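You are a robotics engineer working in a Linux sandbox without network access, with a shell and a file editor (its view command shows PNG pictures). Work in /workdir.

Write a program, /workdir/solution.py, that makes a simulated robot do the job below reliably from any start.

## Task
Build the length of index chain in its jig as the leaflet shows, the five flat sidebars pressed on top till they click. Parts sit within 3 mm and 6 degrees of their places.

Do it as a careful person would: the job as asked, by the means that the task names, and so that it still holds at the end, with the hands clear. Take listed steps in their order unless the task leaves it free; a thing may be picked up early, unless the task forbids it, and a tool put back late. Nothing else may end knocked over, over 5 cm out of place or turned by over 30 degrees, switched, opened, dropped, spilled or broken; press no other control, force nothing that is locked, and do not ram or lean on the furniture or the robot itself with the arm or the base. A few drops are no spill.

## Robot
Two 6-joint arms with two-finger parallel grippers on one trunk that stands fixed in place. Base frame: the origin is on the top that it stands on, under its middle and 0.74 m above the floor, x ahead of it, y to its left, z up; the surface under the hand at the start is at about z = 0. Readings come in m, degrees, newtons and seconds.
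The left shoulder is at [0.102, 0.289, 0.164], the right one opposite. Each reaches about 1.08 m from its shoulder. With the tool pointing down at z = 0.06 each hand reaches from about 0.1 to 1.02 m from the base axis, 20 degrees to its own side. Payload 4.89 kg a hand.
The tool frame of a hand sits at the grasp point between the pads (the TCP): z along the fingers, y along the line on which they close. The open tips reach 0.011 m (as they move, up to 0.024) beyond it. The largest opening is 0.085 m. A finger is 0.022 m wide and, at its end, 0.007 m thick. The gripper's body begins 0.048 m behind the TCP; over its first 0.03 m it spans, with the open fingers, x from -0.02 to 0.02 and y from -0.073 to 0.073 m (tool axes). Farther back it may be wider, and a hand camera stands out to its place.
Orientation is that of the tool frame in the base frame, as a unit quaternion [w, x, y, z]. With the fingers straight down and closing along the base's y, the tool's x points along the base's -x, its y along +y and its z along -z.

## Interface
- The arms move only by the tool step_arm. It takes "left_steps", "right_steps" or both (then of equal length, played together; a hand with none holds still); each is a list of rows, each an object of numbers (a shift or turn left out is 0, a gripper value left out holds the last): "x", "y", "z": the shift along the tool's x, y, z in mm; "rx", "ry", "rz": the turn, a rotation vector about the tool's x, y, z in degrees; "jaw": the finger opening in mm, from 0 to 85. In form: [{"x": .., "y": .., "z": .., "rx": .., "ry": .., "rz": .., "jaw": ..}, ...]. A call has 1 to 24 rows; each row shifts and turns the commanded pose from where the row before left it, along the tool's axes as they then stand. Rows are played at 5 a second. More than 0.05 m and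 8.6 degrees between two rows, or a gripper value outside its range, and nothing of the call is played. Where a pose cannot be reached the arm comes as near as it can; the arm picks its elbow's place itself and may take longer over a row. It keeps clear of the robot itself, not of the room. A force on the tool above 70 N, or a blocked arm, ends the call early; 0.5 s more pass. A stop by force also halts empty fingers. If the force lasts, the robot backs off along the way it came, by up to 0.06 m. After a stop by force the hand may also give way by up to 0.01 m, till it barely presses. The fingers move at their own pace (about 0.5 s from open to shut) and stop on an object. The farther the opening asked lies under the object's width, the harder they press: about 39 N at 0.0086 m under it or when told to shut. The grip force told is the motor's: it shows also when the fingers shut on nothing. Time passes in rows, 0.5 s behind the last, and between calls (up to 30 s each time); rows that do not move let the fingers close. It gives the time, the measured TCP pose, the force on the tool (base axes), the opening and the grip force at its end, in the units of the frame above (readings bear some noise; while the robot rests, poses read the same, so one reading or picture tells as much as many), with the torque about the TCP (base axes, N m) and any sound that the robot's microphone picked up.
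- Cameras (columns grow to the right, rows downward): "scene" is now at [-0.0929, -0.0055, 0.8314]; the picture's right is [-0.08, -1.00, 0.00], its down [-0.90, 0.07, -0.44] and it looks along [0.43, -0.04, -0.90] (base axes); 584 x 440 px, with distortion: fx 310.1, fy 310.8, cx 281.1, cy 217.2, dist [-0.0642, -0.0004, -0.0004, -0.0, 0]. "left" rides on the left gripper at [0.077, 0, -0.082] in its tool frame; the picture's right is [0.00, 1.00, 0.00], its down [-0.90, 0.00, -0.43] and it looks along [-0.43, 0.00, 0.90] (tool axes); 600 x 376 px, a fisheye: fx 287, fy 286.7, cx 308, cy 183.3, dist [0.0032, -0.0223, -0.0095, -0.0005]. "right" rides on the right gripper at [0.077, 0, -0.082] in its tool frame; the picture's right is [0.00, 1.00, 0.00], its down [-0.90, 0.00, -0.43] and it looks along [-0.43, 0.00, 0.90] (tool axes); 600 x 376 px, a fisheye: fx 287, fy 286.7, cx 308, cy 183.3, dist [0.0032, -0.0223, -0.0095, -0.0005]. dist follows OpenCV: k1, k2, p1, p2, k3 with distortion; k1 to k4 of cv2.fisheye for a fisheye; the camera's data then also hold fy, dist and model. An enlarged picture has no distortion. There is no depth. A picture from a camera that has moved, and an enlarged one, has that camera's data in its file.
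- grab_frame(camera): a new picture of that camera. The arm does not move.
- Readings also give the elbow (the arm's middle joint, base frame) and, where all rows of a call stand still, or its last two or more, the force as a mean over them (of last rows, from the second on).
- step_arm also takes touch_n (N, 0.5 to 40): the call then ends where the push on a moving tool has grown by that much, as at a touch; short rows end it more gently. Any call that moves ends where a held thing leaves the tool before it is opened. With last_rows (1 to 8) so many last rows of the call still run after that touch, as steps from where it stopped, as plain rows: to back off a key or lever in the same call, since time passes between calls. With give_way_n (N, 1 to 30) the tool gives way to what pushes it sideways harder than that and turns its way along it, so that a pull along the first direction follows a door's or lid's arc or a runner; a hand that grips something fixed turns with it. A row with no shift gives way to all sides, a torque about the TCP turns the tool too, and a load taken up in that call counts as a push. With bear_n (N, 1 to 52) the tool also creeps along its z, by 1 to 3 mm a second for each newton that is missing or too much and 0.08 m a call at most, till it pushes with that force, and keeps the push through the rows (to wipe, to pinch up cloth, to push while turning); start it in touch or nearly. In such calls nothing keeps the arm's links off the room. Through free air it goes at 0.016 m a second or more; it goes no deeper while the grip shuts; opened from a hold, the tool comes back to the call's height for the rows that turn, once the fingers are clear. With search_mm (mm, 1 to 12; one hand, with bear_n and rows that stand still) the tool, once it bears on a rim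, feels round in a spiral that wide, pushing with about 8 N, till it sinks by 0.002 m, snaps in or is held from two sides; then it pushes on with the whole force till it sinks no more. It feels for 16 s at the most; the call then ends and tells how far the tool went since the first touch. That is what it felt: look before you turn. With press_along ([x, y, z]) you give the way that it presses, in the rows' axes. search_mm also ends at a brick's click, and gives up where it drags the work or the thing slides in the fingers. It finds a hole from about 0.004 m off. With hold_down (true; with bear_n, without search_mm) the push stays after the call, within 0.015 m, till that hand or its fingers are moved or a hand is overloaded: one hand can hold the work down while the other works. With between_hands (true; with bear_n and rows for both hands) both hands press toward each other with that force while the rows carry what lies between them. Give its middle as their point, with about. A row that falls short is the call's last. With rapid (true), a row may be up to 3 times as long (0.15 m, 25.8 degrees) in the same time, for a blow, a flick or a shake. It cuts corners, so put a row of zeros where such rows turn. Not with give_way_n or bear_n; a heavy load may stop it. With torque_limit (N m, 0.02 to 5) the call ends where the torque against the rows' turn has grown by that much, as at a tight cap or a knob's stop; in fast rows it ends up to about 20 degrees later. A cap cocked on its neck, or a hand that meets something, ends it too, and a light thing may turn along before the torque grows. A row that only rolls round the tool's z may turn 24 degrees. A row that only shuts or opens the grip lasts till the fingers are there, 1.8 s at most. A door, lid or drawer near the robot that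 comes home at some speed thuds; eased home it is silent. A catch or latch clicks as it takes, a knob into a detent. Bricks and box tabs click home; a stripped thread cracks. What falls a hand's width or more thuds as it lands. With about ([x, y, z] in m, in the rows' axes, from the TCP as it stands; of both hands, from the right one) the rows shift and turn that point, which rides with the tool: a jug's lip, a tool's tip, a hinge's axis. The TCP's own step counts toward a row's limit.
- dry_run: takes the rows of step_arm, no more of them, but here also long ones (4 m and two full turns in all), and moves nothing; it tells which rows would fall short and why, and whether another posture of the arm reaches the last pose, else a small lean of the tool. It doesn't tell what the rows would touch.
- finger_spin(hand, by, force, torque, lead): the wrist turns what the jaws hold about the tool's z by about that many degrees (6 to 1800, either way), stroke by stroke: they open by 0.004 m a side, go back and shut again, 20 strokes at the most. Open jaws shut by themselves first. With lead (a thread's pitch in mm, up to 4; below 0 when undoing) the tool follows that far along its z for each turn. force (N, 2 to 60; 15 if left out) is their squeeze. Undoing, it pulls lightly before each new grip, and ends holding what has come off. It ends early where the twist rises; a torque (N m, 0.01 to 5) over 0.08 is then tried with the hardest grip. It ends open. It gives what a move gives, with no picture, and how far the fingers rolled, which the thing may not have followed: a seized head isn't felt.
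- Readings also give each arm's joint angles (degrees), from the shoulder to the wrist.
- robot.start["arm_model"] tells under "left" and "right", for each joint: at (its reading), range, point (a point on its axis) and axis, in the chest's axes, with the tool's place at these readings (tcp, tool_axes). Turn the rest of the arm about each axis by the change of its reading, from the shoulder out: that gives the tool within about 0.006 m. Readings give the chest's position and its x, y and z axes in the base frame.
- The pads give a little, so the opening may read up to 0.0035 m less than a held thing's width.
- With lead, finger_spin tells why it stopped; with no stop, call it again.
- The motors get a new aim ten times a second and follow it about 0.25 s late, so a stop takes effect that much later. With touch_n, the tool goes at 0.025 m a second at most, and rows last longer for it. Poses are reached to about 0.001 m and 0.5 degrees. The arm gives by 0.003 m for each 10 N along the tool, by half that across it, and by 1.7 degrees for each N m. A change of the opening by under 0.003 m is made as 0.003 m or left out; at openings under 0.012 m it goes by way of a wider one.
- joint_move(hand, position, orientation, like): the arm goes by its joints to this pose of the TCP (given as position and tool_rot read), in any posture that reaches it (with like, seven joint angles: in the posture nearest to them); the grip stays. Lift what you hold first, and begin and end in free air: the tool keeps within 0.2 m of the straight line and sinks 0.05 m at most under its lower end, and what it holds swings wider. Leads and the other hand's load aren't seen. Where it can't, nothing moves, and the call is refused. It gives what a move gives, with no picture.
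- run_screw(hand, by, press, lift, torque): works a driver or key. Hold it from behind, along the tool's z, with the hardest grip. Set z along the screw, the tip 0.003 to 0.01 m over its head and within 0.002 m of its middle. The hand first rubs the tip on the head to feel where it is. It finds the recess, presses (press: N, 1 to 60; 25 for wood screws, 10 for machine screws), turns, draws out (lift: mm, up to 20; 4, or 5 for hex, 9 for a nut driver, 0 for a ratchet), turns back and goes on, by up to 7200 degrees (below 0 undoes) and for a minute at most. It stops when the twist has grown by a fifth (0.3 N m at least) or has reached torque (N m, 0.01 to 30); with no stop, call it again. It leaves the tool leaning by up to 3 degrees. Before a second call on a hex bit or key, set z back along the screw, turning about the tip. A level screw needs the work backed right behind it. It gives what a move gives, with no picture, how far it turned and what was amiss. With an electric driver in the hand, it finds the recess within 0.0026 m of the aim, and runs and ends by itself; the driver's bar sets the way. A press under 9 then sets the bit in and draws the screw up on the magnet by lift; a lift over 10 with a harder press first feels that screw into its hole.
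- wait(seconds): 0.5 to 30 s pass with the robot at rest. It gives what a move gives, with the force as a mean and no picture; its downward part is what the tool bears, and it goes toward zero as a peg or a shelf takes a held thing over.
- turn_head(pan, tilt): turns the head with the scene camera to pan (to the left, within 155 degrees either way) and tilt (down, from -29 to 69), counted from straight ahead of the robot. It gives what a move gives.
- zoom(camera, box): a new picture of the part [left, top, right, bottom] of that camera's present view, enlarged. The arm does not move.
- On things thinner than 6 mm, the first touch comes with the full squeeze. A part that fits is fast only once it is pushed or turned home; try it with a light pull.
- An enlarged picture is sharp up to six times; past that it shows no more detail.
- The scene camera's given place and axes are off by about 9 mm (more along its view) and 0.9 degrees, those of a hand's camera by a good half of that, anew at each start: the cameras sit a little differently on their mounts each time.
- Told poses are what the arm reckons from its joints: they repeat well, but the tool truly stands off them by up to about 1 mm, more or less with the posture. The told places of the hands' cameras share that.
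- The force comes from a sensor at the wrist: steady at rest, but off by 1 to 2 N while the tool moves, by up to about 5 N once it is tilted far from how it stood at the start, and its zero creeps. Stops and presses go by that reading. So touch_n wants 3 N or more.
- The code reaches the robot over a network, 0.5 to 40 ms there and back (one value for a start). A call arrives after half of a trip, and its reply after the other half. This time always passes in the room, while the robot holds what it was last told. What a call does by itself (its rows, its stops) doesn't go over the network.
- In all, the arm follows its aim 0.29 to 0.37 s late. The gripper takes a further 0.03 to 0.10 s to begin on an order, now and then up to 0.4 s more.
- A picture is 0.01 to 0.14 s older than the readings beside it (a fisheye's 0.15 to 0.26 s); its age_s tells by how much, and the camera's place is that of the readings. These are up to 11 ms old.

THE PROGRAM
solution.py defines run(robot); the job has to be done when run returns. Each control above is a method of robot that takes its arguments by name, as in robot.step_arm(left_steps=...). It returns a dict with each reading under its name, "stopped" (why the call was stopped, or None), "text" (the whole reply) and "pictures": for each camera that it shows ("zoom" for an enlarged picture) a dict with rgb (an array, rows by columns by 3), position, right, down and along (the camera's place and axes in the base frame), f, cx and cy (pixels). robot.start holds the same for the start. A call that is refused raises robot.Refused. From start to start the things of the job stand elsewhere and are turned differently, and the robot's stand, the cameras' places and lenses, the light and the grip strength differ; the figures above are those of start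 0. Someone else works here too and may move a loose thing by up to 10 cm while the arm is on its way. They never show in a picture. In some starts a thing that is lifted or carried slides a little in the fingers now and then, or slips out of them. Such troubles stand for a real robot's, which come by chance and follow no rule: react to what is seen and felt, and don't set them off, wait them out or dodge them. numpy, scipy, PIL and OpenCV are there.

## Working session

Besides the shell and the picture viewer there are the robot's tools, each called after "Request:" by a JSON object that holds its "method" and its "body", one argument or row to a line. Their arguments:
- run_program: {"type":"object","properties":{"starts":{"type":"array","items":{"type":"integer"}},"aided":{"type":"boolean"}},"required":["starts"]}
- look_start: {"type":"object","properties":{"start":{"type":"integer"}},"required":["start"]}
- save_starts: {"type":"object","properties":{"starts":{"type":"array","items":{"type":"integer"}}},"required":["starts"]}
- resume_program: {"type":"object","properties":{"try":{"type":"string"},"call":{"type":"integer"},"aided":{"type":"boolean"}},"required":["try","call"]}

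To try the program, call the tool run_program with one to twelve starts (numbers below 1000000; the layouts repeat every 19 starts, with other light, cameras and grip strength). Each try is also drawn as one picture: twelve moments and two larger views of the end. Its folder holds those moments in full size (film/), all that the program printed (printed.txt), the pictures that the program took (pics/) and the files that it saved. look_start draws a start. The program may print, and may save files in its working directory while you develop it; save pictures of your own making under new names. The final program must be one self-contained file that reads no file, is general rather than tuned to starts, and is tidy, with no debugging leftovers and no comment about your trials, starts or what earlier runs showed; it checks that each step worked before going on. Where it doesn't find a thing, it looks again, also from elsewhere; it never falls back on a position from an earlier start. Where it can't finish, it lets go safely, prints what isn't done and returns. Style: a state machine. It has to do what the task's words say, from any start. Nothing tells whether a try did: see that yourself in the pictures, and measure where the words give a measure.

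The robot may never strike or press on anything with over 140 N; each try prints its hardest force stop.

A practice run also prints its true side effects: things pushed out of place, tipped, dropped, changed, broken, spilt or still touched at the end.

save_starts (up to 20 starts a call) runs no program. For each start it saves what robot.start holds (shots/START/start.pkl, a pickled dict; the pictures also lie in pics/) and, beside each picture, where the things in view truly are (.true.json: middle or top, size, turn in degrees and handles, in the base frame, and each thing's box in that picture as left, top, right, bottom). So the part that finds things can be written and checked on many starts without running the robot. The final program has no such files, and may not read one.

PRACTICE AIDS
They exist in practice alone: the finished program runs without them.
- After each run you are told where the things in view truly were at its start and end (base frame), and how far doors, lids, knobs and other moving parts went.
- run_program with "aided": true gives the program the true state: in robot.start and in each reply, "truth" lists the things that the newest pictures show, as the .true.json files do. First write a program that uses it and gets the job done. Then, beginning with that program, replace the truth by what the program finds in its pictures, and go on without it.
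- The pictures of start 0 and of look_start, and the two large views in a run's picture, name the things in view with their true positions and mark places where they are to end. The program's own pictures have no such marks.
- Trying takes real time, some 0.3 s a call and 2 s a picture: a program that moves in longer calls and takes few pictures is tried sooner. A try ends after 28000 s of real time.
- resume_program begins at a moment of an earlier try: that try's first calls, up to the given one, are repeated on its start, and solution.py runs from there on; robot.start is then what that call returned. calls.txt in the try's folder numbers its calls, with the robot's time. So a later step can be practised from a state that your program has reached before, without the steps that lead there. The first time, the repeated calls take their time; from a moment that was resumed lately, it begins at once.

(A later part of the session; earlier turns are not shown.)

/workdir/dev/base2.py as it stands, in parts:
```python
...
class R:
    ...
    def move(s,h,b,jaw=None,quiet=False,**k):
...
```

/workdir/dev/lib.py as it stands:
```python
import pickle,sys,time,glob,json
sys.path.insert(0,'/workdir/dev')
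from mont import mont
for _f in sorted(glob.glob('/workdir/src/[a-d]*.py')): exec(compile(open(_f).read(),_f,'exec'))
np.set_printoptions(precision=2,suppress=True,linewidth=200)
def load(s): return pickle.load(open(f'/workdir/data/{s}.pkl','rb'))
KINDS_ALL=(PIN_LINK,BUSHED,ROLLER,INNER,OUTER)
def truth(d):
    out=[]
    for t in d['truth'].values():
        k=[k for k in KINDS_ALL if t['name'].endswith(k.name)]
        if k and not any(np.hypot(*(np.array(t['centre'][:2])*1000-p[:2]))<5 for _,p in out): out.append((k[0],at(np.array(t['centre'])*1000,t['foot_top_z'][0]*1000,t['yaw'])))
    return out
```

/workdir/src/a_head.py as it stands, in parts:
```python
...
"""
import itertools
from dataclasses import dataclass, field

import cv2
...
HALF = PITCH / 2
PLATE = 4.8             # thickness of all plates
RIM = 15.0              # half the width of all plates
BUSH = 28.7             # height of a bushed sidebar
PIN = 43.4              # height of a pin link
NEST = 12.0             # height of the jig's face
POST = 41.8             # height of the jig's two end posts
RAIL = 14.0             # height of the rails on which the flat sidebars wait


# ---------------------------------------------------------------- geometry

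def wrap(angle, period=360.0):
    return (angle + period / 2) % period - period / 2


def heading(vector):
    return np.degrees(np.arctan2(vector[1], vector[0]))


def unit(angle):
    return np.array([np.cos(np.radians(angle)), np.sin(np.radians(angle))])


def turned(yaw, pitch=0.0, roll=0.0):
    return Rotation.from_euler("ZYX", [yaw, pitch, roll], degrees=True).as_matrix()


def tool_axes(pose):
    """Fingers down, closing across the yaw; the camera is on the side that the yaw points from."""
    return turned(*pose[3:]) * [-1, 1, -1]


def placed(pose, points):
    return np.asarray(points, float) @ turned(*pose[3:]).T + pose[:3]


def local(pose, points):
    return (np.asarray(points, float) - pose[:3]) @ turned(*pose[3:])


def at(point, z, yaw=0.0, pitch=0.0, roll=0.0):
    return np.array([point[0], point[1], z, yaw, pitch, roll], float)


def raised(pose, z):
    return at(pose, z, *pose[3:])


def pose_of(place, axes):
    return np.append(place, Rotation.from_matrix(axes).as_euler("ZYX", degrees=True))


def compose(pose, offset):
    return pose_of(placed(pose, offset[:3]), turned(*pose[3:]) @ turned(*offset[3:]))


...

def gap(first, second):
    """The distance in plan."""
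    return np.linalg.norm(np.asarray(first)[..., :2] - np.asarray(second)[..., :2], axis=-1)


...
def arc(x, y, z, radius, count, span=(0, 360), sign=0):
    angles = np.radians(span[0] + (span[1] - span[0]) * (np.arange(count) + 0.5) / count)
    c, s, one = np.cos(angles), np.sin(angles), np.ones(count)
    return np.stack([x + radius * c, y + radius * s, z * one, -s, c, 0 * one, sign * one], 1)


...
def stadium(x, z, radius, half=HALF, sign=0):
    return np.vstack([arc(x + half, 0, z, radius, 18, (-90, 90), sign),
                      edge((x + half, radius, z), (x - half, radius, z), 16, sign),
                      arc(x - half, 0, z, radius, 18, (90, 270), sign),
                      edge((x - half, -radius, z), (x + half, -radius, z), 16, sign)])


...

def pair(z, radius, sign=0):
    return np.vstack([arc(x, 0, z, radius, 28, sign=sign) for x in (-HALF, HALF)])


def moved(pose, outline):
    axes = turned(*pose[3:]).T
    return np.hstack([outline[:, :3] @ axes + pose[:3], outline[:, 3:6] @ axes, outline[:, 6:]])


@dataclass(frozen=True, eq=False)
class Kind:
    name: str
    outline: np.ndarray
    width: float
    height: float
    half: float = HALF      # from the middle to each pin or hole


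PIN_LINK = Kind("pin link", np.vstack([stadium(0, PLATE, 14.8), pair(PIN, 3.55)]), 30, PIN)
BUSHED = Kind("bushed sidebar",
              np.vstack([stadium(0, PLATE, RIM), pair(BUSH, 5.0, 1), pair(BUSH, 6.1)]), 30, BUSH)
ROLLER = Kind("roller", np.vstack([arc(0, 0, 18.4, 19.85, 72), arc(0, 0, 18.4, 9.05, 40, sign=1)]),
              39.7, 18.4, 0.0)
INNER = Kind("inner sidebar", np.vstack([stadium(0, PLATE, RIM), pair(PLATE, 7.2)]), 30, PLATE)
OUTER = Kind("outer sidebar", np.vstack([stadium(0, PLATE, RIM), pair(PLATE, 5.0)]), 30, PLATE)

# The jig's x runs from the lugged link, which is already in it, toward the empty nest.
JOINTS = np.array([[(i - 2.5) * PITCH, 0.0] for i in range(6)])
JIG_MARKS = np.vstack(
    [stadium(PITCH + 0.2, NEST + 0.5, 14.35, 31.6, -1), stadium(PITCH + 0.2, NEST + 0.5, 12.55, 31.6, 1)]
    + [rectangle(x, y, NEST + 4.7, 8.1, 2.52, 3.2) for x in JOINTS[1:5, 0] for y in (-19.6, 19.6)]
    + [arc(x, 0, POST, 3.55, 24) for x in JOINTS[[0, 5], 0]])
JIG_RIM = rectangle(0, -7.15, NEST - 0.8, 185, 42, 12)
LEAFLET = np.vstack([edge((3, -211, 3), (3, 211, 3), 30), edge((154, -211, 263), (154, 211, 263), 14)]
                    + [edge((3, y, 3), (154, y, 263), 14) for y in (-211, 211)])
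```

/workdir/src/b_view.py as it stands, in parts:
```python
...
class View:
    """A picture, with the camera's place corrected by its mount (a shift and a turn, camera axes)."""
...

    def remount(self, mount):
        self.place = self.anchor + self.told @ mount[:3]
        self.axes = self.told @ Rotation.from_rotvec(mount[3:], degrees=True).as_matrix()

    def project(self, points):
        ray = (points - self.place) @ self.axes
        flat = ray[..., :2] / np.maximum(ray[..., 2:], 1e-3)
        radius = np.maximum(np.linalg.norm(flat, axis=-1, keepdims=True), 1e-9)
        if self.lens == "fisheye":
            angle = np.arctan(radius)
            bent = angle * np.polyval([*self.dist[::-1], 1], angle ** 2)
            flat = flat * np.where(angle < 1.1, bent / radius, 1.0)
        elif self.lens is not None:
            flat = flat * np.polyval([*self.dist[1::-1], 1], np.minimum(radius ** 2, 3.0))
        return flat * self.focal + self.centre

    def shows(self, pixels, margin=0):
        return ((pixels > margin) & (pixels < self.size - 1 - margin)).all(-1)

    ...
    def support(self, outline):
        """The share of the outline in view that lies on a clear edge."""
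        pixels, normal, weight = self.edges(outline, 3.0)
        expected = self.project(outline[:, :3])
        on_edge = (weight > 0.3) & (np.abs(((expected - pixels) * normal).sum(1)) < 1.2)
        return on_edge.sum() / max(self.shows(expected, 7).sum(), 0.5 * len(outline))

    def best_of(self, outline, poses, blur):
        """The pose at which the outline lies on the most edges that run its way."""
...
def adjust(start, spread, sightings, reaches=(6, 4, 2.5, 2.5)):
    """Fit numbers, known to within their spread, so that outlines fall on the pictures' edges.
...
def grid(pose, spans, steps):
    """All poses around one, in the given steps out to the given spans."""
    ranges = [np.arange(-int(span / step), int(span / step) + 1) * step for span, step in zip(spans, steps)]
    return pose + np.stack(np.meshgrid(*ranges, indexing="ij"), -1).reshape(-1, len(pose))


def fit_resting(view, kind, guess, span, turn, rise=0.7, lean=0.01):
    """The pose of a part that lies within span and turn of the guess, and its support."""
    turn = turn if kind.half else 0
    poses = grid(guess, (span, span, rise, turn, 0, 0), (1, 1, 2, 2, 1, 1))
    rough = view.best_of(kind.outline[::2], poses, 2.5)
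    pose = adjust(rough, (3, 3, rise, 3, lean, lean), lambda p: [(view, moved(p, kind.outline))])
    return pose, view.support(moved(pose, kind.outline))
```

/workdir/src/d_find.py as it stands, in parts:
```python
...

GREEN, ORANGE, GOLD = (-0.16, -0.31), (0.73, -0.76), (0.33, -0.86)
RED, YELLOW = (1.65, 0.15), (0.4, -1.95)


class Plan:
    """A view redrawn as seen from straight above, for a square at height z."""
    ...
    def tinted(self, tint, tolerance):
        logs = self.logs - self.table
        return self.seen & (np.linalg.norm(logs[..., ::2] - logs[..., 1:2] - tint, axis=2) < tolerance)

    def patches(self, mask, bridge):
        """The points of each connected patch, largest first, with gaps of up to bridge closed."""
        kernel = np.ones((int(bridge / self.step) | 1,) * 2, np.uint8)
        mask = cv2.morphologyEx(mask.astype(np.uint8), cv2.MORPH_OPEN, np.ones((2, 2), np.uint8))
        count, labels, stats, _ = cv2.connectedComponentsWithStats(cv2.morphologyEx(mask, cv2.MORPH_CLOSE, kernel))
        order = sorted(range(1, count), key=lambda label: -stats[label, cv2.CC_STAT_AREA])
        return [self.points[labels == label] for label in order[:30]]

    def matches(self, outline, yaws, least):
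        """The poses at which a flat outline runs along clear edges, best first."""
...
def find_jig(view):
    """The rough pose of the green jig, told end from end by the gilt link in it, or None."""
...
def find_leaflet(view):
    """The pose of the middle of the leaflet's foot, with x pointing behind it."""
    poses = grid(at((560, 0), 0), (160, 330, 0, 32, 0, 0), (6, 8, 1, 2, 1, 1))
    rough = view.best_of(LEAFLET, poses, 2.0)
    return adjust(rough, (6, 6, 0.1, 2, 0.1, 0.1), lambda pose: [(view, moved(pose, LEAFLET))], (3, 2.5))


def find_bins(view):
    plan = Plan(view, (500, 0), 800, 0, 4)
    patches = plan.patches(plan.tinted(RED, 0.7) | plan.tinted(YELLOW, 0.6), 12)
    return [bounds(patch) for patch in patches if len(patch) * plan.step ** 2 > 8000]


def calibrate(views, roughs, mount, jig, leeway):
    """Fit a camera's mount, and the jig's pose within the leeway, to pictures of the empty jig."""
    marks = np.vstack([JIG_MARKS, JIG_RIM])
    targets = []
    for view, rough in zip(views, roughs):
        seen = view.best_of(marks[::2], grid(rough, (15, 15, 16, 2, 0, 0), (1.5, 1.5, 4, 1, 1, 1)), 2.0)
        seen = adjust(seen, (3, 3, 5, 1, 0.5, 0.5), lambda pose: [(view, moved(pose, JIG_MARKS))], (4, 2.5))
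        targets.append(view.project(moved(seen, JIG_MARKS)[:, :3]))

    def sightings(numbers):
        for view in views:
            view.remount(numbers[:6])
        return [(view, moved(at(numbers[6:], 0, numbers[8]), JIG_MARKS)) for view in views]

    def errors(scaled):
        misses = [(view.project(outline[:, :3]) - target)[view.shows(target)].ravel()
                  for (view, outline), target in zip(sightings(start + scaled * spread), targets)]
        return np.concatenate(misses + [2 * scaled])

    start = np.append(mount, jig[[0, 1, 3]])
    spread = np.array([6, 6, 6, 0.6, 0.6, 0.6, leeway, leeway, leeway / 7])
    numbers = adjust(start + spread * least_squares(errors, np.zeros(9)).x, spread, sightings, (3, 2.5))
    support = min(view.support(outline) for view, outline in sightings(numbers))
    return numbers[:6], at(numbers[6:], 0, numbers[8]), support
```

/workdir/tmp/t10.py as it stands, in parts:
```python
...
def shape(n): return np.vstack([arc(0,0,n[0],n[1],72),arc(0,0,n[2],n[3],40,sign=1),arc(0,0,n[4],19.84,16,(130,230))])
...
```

```bash
cd /workdir; python3 - <<'E'
s=open('src/a_head.py').read()
s=s.replace('''ROLLER = Kind("roller", np.vstack([arc(0, 0, 18.4, 19.85, 72), arc(0, 0, 18.4, 9.05, 40, sign=1)]),
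              39.7, 18.4, 0.0)
INNER = Kind("inner sidebar", np.vstack([stadium(0, PLATE, RIM), pair(PLATE, 7.2)]), 30, PLATE)
OUTER = Kind("outer sidebar", np.vstack([stadium(0, PLATE, RIM), pair(PLATE, 5.0)]), 30, PLATE)
''','')
i=s.index('@dataclass(frozen=True, eq=False)\nclass Kind'); j=s.index("# The jig's x runs")
s=s[:i]+'''@dataclass(frozen=True, eq=False)
class Kind:
    name: str
    rim: np.ndarray
    marks: np.ndarray       # the pins, bushes or holes that tell it from the other kinds
    height: float
    width: float = 2 * RIM
    half: float = HALF      # from the middle to each pin or hole

    @property
    def outline(self):
        return np.vstack([self.rim, self.marks])

    @property
    def flat(self):
        return self.height == PLATE


PIN_TOP = arc(0, 0, 0, 3.55, 28)
BUSH_TOP = np.vstack([arc(0, 0, 0, 5.0, 28, sign=1), arc(0, 0, 0, 6.1, 28)])

PIN_LINK = Kind("pin link", stadium(0, PLATE, 14.8), pair(PIN_TOP, PIN), PIN)
BUSHED = Kind("bushed sidebar", stadium(0, PLATE, RIM), pair(BUSH_TOP, BUSH), BUSH)
INNER = Kind("inner sidebar", stadium(0, PLATE, RIM), pair(arc(0, 0, 0, 7.2, 28), PLATE), PLATE)
OUTER = Kind("outer sidebar", stadium(0, PLATE, RIM), pair(arc(0, 0, 0, 5.0, 28), PLATE), PLATE)
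ROLLER = Kind("roller", np.vstack([arc(0, 0, 18.15, 19.72, 72), arc(0, 0, 0.35, 19.84, 16, (130, 230))]),
              arc(0, 0, 18.25, 9.08, 40, sign=1), 18.4, 39.7, 0.0)

'''+s[j:]
s=s.replace('''def pair(z, radius, sign=0):
    return np.vstack([arc(x, 0, z, radius, 28, sign=sign) for x in (-HALF, HALF)])


def moved(pose, outline):
    axes = turned(*pose[3:]).T
    return np.hstack([outline[:, :3] @ axes + pose[:3], outline[:, 3:6] @ axes, outline[:, 6:]])
''','''def moved(pose, outline):
    axes = turned(*pose[3:]).T
    return np.hstack([outline[:, :3] @ axes + pose[:3], outline[:, 3:6] @ axes, outline[:, 6:]])


def pair(outline, z):
    return np.vstack([moved(at((x, 0), z), outline) for x in (-HALF, HALF)])
''')
s=s.replace('''def gap(first''','''def backed(pose, z):
    """The pose reached by backing along the fingers to height z."""
    return compose(pose, at((0, 0), (z - pose[2]) / turned(*pose[3:])[2, 2]))


def gap(first''')
s=s.replace('''RAIL = 14.0             # height of the rails on which the flat sidebars wait
''','''RAIL = 14.0             # height of the rails on which the flat sidebars wait
REST = 6.0              # height of the board under those rails

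LOW, MIDDLE, HIGH = 100.0, 210.0, 335.0     # the heights at which a hand travels
''')
s=s.replace('''import itertools
from dataclasses import dataclass, field
''','''import copy
import itertools
from dataclasses import dataclass
from enum import Enum, auto
''')
open('src/a_head.py','w').write(s)

s=open('src/b_view.py').read()
s=s.replace('''    def remount(self, mount):
        self.place''','''    def remount(self, mount):
        self.mount = mount
        self.place''')
s=s.replace('''    def project(self, points):''','''    def within(self, pose):
        """The same view, with places counted in the frame of the pose."""
        view = copy.copy(self)
        view.anchor, view.told = local(pose, self.anchor), turned(*pose[3:]).T @ self.told
        view.remount(self.mount)
        return view

    def project(self, points):''')
i=s.index('def fit_resting')
s=s[:i]+'''def locate(view, outline, guess, spans):
    """The pose of an outline that lies within the spans of the guess, and its support."""
    rough = view.best_of(outline[::2], grid(guess, spans, (1, 1, 1.5, 2, 3, 3)), 2.5)
    pose = adjust(rough, np.clip(spans, 0.01, 3), lambda trial: [(view, moved(trial, outline))])
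    return pose, view.support(moved(pose, outline))


def locate_part(view, kind, guess, spans):
    """The same for a part; its support is that of its rim or its marks, whichever is less."""
    pose, _ = locate(view, kind.outline, guess, np.multiply(spans, (1, 1, 1, kind.half > 0, 1, 1)))
    return pose, min(view.support(moved(pose, outline)) for outline in (kind.rim, kind.marks))
'''
open('src/b_view.py','w').write(s)
E
cat > src/c_arm.py <<'E'


# ---------------------------------------------------------------- arms

class Setback(Exception):
    """A step did not work out; the state machine decides how to go on."""


def tip_reach(opening):
    """How far the finger tips stand beyond the tool's grasp point."""
    return 24.2 - 13.2 * ((opening - 12) / 73) ** 2


def hand_shape(opening):
    """Balls (x, y, z, radius) that cover the hand and its camera, in the frame of its pose."""
    finger = [(x, 4, z, 4) for x in (-7, 0, 7) for z in (4, 12, 20, 28)]
    finger += [(x, out, z, radius) for x in (-6, 6) for out, z, radius in ((7, 38, 8), (16, 52, 15))]
    fingers = [(x, side * (opening / 2 + out), z - tip_reach(opening), radius)
               for x, out, z, radius in finger for side in (-1, 1)]
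    body = [(0, y, 63, 22) for y in (-50, -25, 0, 25, 50)] + [(0, 0, z, 46) for z in (100, 140, 185)]
    return np.array(fingers + body + [(-82, 0, 93, 32), (-50, 0, 110, 28)], float)


def rows_through(poses):
    """The step_arm rows that lead from the first pose through the others."""
    rows = []
    for here, there in zip(poses, poses[1:]):
        axes = tool_axes(here)
        shift = axes.T @ (there[:3] - here[:3])
        turn = Rotation.from_matrix(axes.T @ tool_axes(there)).as_rotvec(degrees=True)
        rows.append(dict(zip(("x", "y", "z", "rx", "ry", "rz"), map(float, (*shift, *turn)))))
    return rows


class Link:
    """The robot, with its latest readings and the sounds heard so far."""

    def __init__(self, robot):
        self.robot = robot
        self.readings = dict(robot.start)
        self.sounds = []

    def call(self, control, **arguments):
        try:
            reply = getattr(self.robot, control)(**arguments)
        except self.robot.Refused as refusal:
            raise Setback(f"{control} was refused: {refusal}") from refusal
        self.readings.update(reply)
        if reply.get("heard"):
            self.sounds.append(str(reply["heard"]))
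        return reply

    def picture(self, camera):
        return self.call("grab_frame", camera=camera)["pictures"][camera]

    def enlarge(self, camera, wide, points):
        """An enlarged picture of the points, given the camera's present whole view."""
        pixels = wide.project(np.asarray(points))
        low = np.clip(pixels.min(0), 0, wide.size - 61)
        high = np.clip(pixels.max(0), low + 60, wide.size - 1)
        return self.call("zoom", camera=camera, box=[int(v) for v in (*low, *high)])["pictures"]["zoom"]


class Arm:
    HAND, WRIST, OFFSET = 242.0, 100.0, 134.0       # the last links, from the grasp point back
    GIVE = 0.4                                      # mm for each N along the fingers

    def __init__(self, link, name):
        self.link, self.name = link, name
        self.side = 1 if name == "right" else -1
        start = link.robot.start
        self.base = (np.array(start["arm_model"][name]["point"][0]) + start["chest position"]) * 1000
        self.aim = self.pose()
        self.wide = View(start["pictures"][name], np.zeros(6))
        self.mount = np.append(self.wide.told.T @ (self.wide.place - self.aim[:3]), np.zeros(3))
        self.camera_turn = tool_axes(self.aim).T @ self.wide.told
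        self.parked = False
        self.jig = None         # the jig's pose as this arm measures it

    def reading(self, what):
        return self.link.readings[f"{self.name}_{what}"]

    def pose(self):
        axes = Rotation.from_quat(np.roll(self.reading("tool_rot"), -1)).as_matrix() * [-1, 1, -1]
        return pose_of(np.array(self.reading("position")) * 1000, axes)

    def opening(self):
        return self.reading("opening") * 1000

    def frame(self, pose):
        """The wrist's middle and the bearing of the arm's plane."""
        wrist = placed(pose, (0, 0, self.HAND))
        out = wrist[:2] - self.base[:2]
        return wrist, heading(out) - self.side * np.degrees(np.arcsin(min(self.OFFSET / np.linalg.norm(out), 1)))

    def twist(self, pose):
        """The angle of the last joint."""
        return wrap(self.side * (self.frame(pose)[1] - pose[3]))

    def may_reach(self, pose):
        return 200 < gap(self.frame(pose)[0], self.base) < 930 and abs(self.twist(pose)) < 168

    def balls(self, pose, shape):
        """The hand's shape at the pose, with the wrist's links added."""
        wrist, bearing = self.frame(pose)
        across = np.append(unit(bearing + 90), 0)
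        along = np.cross(across, turned(*pose[3:])[:, 2])
        knuckle = wrist - self.WRIST * along / np.linalg.norm(along)
        links = [wrist] + [knuckle - self.side * step * across for step in (0, 65, 130)]
        return np.vstack([np.column_stack([placed(pose, shape[:, :3]), shape[:, 3]]),
                          np.column_stack([links, np.full(4, 62)])])

    def around(self, radius, bearing, z, twist=0.0):
        """A pose at a bearing from the arm's base, counted toward the other arm."""
        pose = at(self.base[:2] + radius * unit(self.side * bearing), z)
        pose[3] = self.frame(pose)[1] - self.side * twist
        return pose

    def path(self, start, goal, curved=False):
        """Poses one row apart, straight or curving round the base, within the last joint's range."""
        ends = np.array([start, goal])
        ends[:, 3] = self.twist(start), self.twist(goal)
        if curved:
            ends[:, :2] = [(gap(pose, self.base), wrap(heading(pose[:2] - self.base[:2]) + 30 * self.side))
                           for pose in (start, goal)]

        def between(share):
            pose = ends[0] + share * (ends[1] - ends[0])
            if curved:
                pose[:2] = self.base[:2] + pose[0] * unit(pose[1] - 30 * self.side)
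            twist = pose[3]
            pose[3] = self.frame(at(pose, 0))[1] - self.side * twist
            for _ in range(6 if np.abs(pose[4:]).max() > 0.2 else 0):
                pose[3] = self.frame(pose)[1] - self.side * twist
            return pose

        shares = np.linspace(0, 1, 17)
        change = np.diff([start, *map(between, shares[1:-1]), goal], axis=0)
        effort = np.maximum(np.linalg.norm(change[:, :3], axis=1) / 42,
                            np.linalg.norm(wrap(change[:, 3:]), axis=1) / 7)
        done = np.append(0, np.cumsum(effort + 1e-9))
        shares = np.interp(np.linspace(0, done[-1], int(done[-1]) + 2), done, shares)
        return [between(share) for share in shares[1:-1]] + [np.array(goal)]

    def hindrance(self, poses):
        """What of the robot itself keeps the arm from going through these poses, if anything."""
        stride = -(-(len(poses) - 2) // 22) or 1
        rows = rows_through([self.aim] + poses[:-2][::-1][::stride][::-1] + poses[-2:])
        text = self.link.call("dry_run", **{f"{self.name}_steps": rows})["text"]
        return text if "short" in text else ""

    def step(self, rows, **options):
        return self.link.call("step_arm", **{f"{self.name}_steps": rows}, **options)["stopped"]

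    def play(self, poses, jaw=None, settle=0, **options):
        """Go through the poses. True if the touch asked for in the options ended the move."""
        poses = [self.aim] + list(poses)
        poses += [poses[-1]] * settle
        for first in range(0, len(poses) - 1, 24):
            stretch = poses[first:first + 25]
            rows = rows_through(stretch)
            if jaw is not None:
                rows[0]["jaw"] = float(jaw)
            stopped = self.step(rows, **options)
            self.aim, pose = np.array(stretch[-1]), self.pose()
            if stopped and "as was asked" in stopped:
                line = stretch[-1] - stretch[0]
                self.aim = stretch[0] + line * ((pose - stretch[0])[:3] @ line[:3]) / (line[:3] @ line[:3])
                return True
            slack = 1 + np.linalg.norm(pose[:3] - poses[0][:3]) / 200
            if stopped or gap(pose, self.aim) + abs(pose[2] - self.aim[2]) > 5 * slack \
                    or np.abs(wrap(pose - self.aim)[3:]).max() > 2 * slack:
                self.aim = pose
                raise Setback(stopped or f"the {self.name} arm fell short")
        return False

    def follow(self, poses, jaw=None):
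        """Go through free air and come to rest."""
        self.play(poses, jaw, settle=2)
        error = self.pose() - self.aim
        self.aim = self.pose() - np.append(np.clip(0.7 * error[:3], -0.7, 0.7), 0.85 * wrap(error[3:]))

    def go(self, goal, jaw=None):
        self.follow(self.path(self.aim, goal), jaw)

    def back_off(self, z=LOW):
        if z > self.aim[2] + 3:
            self.go(backed(self.aim, z))

    def home_in(self, goal, tolerance):
        """Bring the measured place to the goal; the joints move in small jumps."""
        self.go(goal)
        for _ in range(4):
            error = self.pose()[:2] - goal[:2]
            if np.linalg.norm(error) < tolerance:
                break
            self.play([self.aim - at(0.7 * error, 0)], settle=1)

    def feel(self, shift, force, slow):
        """Shift the hand, the last `slow` mm in short rows. True if a touch ended it."""
        length = np.linalg.norm(shift)
        knee = max(length - slow, 0)
        marks = np.concatenate([np.linspace(a, b, int((b - a) / step) + 2)[1:]
                                for a, b, step in ((0, knee, 5.0), (knee, length, 1.6)) if b > a])
        return self.play([self.aim + np.pad(shift, (0, 3)) * mark / length for mark in marks], touch_n=force)

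    def bear(self, force, **options):
        """Push straight down with the force, then take the load off. Gives the pose under load."""
        self.step([{}] * 8, bear_n=force, press_along=[float(v) for v in -tool_axes(self.aim)[2]], **options)
        loaded = self.pose()
        unloading = max(self.reading("ft_force")[2], 0) * self.GIVE + 0.5
        self.step(rows_through([loaded, loaded + at((0, 0), unloading)]) + [{}, {}])
        self.aim = at(self.pose(), self.pose()[2], *self.aim[3:])
        return loaded

    def set_jaw(self, opening):
        self.play([self.aim], opening)

    def look(self, points=None):
        """A picture from the hand's camera, enlarged to the points if any are given."""
        pose = self.pose()
        if points is None:
            picture = self.link.picture(self.name)
        else:
            self.wide.told, self.wide.anchor = tool_axes(pose) @ self.camera_turn, pose[:3]
            self.wide.remount(self.mount)
            picture = self.link.enlarge(self.name, self.wide, points)
        return View(picture, self.mount, pose[:3])


def box(pose, half_x, half_y, height):
    return placed(pose, list(itertools.product((-half_x, 0, half_x), (-half_y, 0, half_y), (0, height))))


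def box_round(kind, pose, margin):
    return box(pose, kind.half + kind.width / 2 + margin, kind.width / 2 + margin, kind.height)
E
python3 - <<'E'
s=open('/workdir/src/d_find.py').read()
s=s.replace('''RED, YELLOW = (1.65, 0.15), (0.4, -1.95)
''','''RED, YELLOW = (1.65, 0.15), (0.4, -1.95)
GREY, WOOD = (0.18, -0.07), (0.42, -0.47)
''').replace("(0.73, -0.76)","(0.75, -0.85)")
s=s.replace('''    def patches(self''','''    def values(self, layer, pose, xs, ys):
        """What a layer of the plan holds at a grid of points in the frame of the pose."""
        points = placed(pose, list(itertools.product(xs, ys, [0])))[:, :2] - self.points[0, 0, :2]
        column, row = np.clip(np.round(points / self.step).astype(int), 0, len(layer) - 1).T
        return layer[row, column]

    def patches(self''')
i=s.index('def calibrate')
s=s[:i]+'''def find_parts(view, middle, half, wanted):
    """The (score, kind, pose) of what looks like a loose part; the wanted kinds settle doubts."""
    found = []
    across, beside, ends = range(-10, 11, 4), (-25, -21, 21, 25), (-40, -36, -32, -28, -24, 24, 28, 32, 36, 40)
    for floor in (0.0, RAIL):
        plan = Plan(view, middle, half, floor + PLATE, 1.5)
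        shade = (plan.logs - plan.table).mean(2)
        grey, wood, brass = plan.tinted(GREY, 0.14), plan.tinted(WOOD, 0.22), plan.tinted(GOLD, 0.45)
        for score, pose in plan.matches(stadium(0, 0, RIM), np.arange(0, 180, 5.0), 0.58):
            on_rails = plan.values(wood, pose, range(-30, 31, 4), beside).mean() > 0.3
            if plan.values(grey, pose, across, across).mean() < 0.55 or on_rails != (floor > 0):
                continue
            dark = np.median(plan.values(shade, pose, across, across)) < -0.3
            kind = OUTER if dark else INNER
            if not on_rails and BUSHED in wanted and plan.values(brass, pose, ends, across).mean() > 0.12:
                kind = BUSHED
            elif not on_rails and dark and PIN_LINK in wanted:
                kind = PIN_LINK
            found.append((score, kind, raised(pose, floor)))
    orange = plan.tinted(ORANGE, 0.42)
    for score, pose in plan.matches(arc(0, 0, 0, ROLLER.width / 2, 72), [0.0], 0.6):
        if plan.values(orange, pose, (-12, -9, 9, 12), (-12, -9, 9, 12)).mean() > 0.5:
            found.append((score, ROLLER, raised(pose, 0.0)))
    return found


def calibrate(views, roughs, mount, looseness, jig, leeway):
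    """Fit a camera's mount, and the jig's pose within the leeway, to pictures of the empty jig."""
'''+s[s.index('    marks = np.vstack([JIG_MARKS, JIG_RIM])'):]
s=s.replace("spread = np.array([6, 6, 6, 0.6, 0.6, 0.6, leeway, leeway, leeway / 7])","spread = np.array([looseness] * 3 + [looseness / 10] * 3 + [leeway, leeway, leeway / 7])")
open('/workdir/src/d_find.py','w').write(s)
E
cat > src/e_bench.py <<'E'


# ---------------------------------------------------------------- what stands on the bench

@dataclass(eq=False)
class Solid:
    """An upright box, grown in plan by a radius."""
    pose: np.ndarray
    halves: tuple
    height: float
    radius: float = 0.0

    def distance(self, points):
        points = local(self.pose, points)
        aside = np.linalg.norm(np.maximum(np.abs(points[..., :2]) - self.halves, 0), axis=-1) - self.radius
        return np.hypot(np.maximum(aside, 0), np.maximum(points[..., 2] - self.height, 0))


@dataclass(eq=False)
class Part:
    kind: Kind
    pose: np.ndarray
    score: float = 1.0
    failures: int = 0

    def solids(self):
        kind = self.kind
        if kind is ROLLER or kind.flat:
            return [Solid(self.pose, (kind.half, 0), kind.height, kind.width / 2)]
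        studs = [Solid(compose(self.pose, at((x, 0), 0)), (0, 0), kind.height, 8.5) for x in (-HALF, HALF)]
        return [Solid(self.pose, (HALF, 0), PLATE, RIM)] + studs

    def balls(self, pose):
        """Balls that cover the part at a pose, none reaching below it."""
        radius = self.kind.width / 2
        middles = placed(pose, [(share * self.kind.half, 0, radius) for share in (-1, -0.5, 0, 0.5, 1)])
        return np.column_stack([middles, np.full(len(middles), radius)])

    def overlaps(self, other):
        spine = other.balls(other.pose)[:, :3] * (1, 1, 0)
        return self.solids()[0].distance(spine).min() < other.kind.width / 2 + 3


class Bench:
    """What is known to stand on the bench."""

    def __init__(self):
        self.jig, self.furniture, self.rests, self.parts = [], [], [], []

    def set_jig(self, pose):
        self.jig = [Solid(compose(pose, at((0, -7), 0)), (185, 42), NEST + PLATE),
                    Solid(pose, (205, 10), NEST + PLATE), Solid(pose, (JOINTS[5, 0], 0), NEST + PIN, 20)]

    def set_furniture(self, view):
        """Find the leaflet, which leans back on its easel, and the bins."""
        leaflet = compose(find_leaflet(view), compose(at((0, 0), 0, 0, 30), at((100, 0), 0)))
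        self.furniture = [Solid(leaflet, (102, 214), 308)]
        self.furniture += [Solid(pose, halves + 12, 80) for pose, halves in find_bins(view)]

    def note(self, sightings):
        """Take in what a view showed; it replaces what was known of those places."""
        fresh = []
        for score, kind, pose in sorted(sightings, key=lambda sighting: -sighting[0]):
            part = Part(kind, pose, score)
            fixed = min(solid.distance(at(pose, 0)[:3]) for solid in self.jig + self.furniture) < 3
            if not fixed and gap(pose, MAST) > 65 and not any(part.overlaps(other) for other in fresh):
                fresh.append(part)
        for part in fresh:
            known = [other for other in self.parts if part.overlaps(other)]
            same = [other for other in known if gap(other.pose, part.pose) < 20 and other.kind.half == part.kind.half]
            if same:
                same[0].pose = raised(part.pose, same[0].pose[2])
                same[0].score = max(same[0].score, part.score)
            elif part.score > 0.7 or not known:
                self.parts = [other for other in self.parts if other not in known] + [part]
        for part in self.parts:
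            if part.pose[2] > REST:
                self.rests = [rest for rest in self.rests if gap(rest.pose, part.pose) > 30]
                self.rests.append(Solid(raised(part.pose, 0), (44, 30), RAIL))

    def clearance(self, balls, target=None):
        """The room between balls (the last two axes) and everything but the target part."""
        solids = self.jig + self.furniture
        solids += [solid for part in self.parts if part is not target for solid in part.solids()]
        if target is None or target.pose[2] < REST:
            solids += self.rests
        middles, radii = balls[..., :3], balls[..., 3]
        above_table = np.where(radii > 20, middles[..., 2], np.inf)
        return (np.min([solid.distance(middles) for solid in solids] + [above_table], 0) - radii).min(-1)

    def route(self, arm, shape, goal, then=None):
        """Poses that bring the hand to the goal, and let it go on to `then`; None if there are none."""
        start = arm.aim
        margin = min(10, *self.clearance(np.array([arm.balls(pose, shape) for pose in (start, goal)]))) - 2
        hub = arm.around(480, 40, MIDDLE, arm.twist(goal))
        detours = [[]] + [[backed(start, max(z, start[2])), backed(goal, max(z, goal[2]))] for z in (160, MIDDLE)]
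        detours += [[hub], [backed(start, max(160, start[2])), hub, backed(goal, max(160, goal[2]))],
                    [raised(start, HIGH), raised(goal, HIGH)]]
        for stops, curved in itertools.product(detours, (False, True)):
            stops = [start, *stops, goal]
            poses = [pose for here, there in zip(stops, stops[1:])
                     for pose in arm.path(here, there, curved and gap(here, there) > 150)]
            halfway = [at((here + there) / 2, (here[2] + there[2]) / 2, *there[3:]) for here, there in zip(poses, poses[1:])]
            if self.clearance(np.array([arm.balls(pose, shape) for pose in poses + halfway])).min() < margin:
                continue
            hindrance = arm.hindrance(poses + ([] if then is None else [then]))
            if not hindrance:
                return poses
            if "no clear posture" in hindrance:
                break
        return None
E
sed -i 's/^LOW, MIDDLE, HIGH = .*/&\nMAST = (-25.0, 0.0)     # the foot of the head'"'"'s mast/' src/a_head.py
sed -i 's/\[a-d\]/[a-e]/' dev/lib.py
cat > tmp/t11.py <<'E'
exec(open('/workdir/dev/lib.py').read())
M=pickle.load(open('data/mounts.pkl','rb'))
for s in range(19):
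    d=load(s); T=truth(d); t0=time.time()
    pic=[p for n,p,_,_ in d['pics'] if n=='scene'][0]
    true=View(pic,M[s]); jt=find_jig(true); wide=View(pic,np.zeros(6)); rough=find_jig(wide)
    tile=[(p,xy) for n,p,xy,_ in d['pics'] if n=='tile']
    jp=max(tile,key=lambda t:View(t[0],M[s]).shows(View(t[0],M[s]).project(moved(jt,JIG_MARKS)[:,:3])).sum())[0]
    v=View(jp,M[s]); jt=adjust(v.best_of(JIG_MARKS,grid(jt,(6,6,0,1,0,0),(1,1,1,.5,1,1)),1.5),(3,3,.01,1,.01,.01),lambda p:[(v,moved(p,JIG_MARKS))],(3,2.5))
    m,_,sup=calibrate([View(jp,np.zeros(6))],[rough],np.zeros(6),9,jt,0.01)
    b=Bench(); b.set_jig(jt); wide.remount(m); b.set_furniture(wide)
    b.note([f for p,xy in tile for f in find_parts(View(p,m),xy,288,KINDS_ALL)])
    errs=[];bad=[]
    for k,q in T:
        c=[p for p in b.parts if gap(p.pose,q)<25]
        if not c: bad.append(('MISS',k.name,q[:2].round().tolist()))
        elif c[0].kind is not k: bad.append(('KIND',k.name,c[0].kind.name))
        else: errs.append(gap(c[0].pose,q))
    bad+=[('EXTRA',p.kind.name,p.pose[:2].round().tolist(),round(float(p.score),2)) for p in b.parts if min(gap(p.pose,q) for k,q in T)>25]
    print(s,'sup',round(sup,2),'err',round(max(errs),1),bad,round(time.time()-t0,1),flush=True)
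E
export OMP_NUM_THREADS=1; python3 tmp/t11.py
```

```text
0 sup 0.95 err 4.3 [] 5.3
1 sup 0.95 err 1.6 [] 5.3
2 sup 0.97 err 2.5 [] 5.2
3 sup 0.97 err 2.1 [] 5.1
4 sup 0.97 err 3.0 [] 5.1
5 sup 0.95 err 2.5 [] 5.1
6 sup 0.94 err 3.4 [] 4.9
7 sup 0.94 err 1.5 [] 4.2
8 sup 0.94 err 2.1 [] 4.9
9 sup 0.96 err 1.8 [] 5.1
10 sup 0.94 err 2.1 [] 4.9
11 sup 0.95 err 2.1 [] 5.0
12 sup 0.96 err 2.5 [] 4.8
13 sup 0.97 err 3.0 [] 5.1
14 sup 0.96 err 3.5 [] 5.6
15 sup 0.94 err 1.8 [] 5.3
16 sup 0.97 err 5.1 [] 5.2
17 sup 0.97 err 4.7 [] 5.0
18 sup 0.98 err 2.1 [('MISS', 'pin link', [44.0, 630.0]), ('MISS', 'roller', [174.0, 636.0])] 4.9
```

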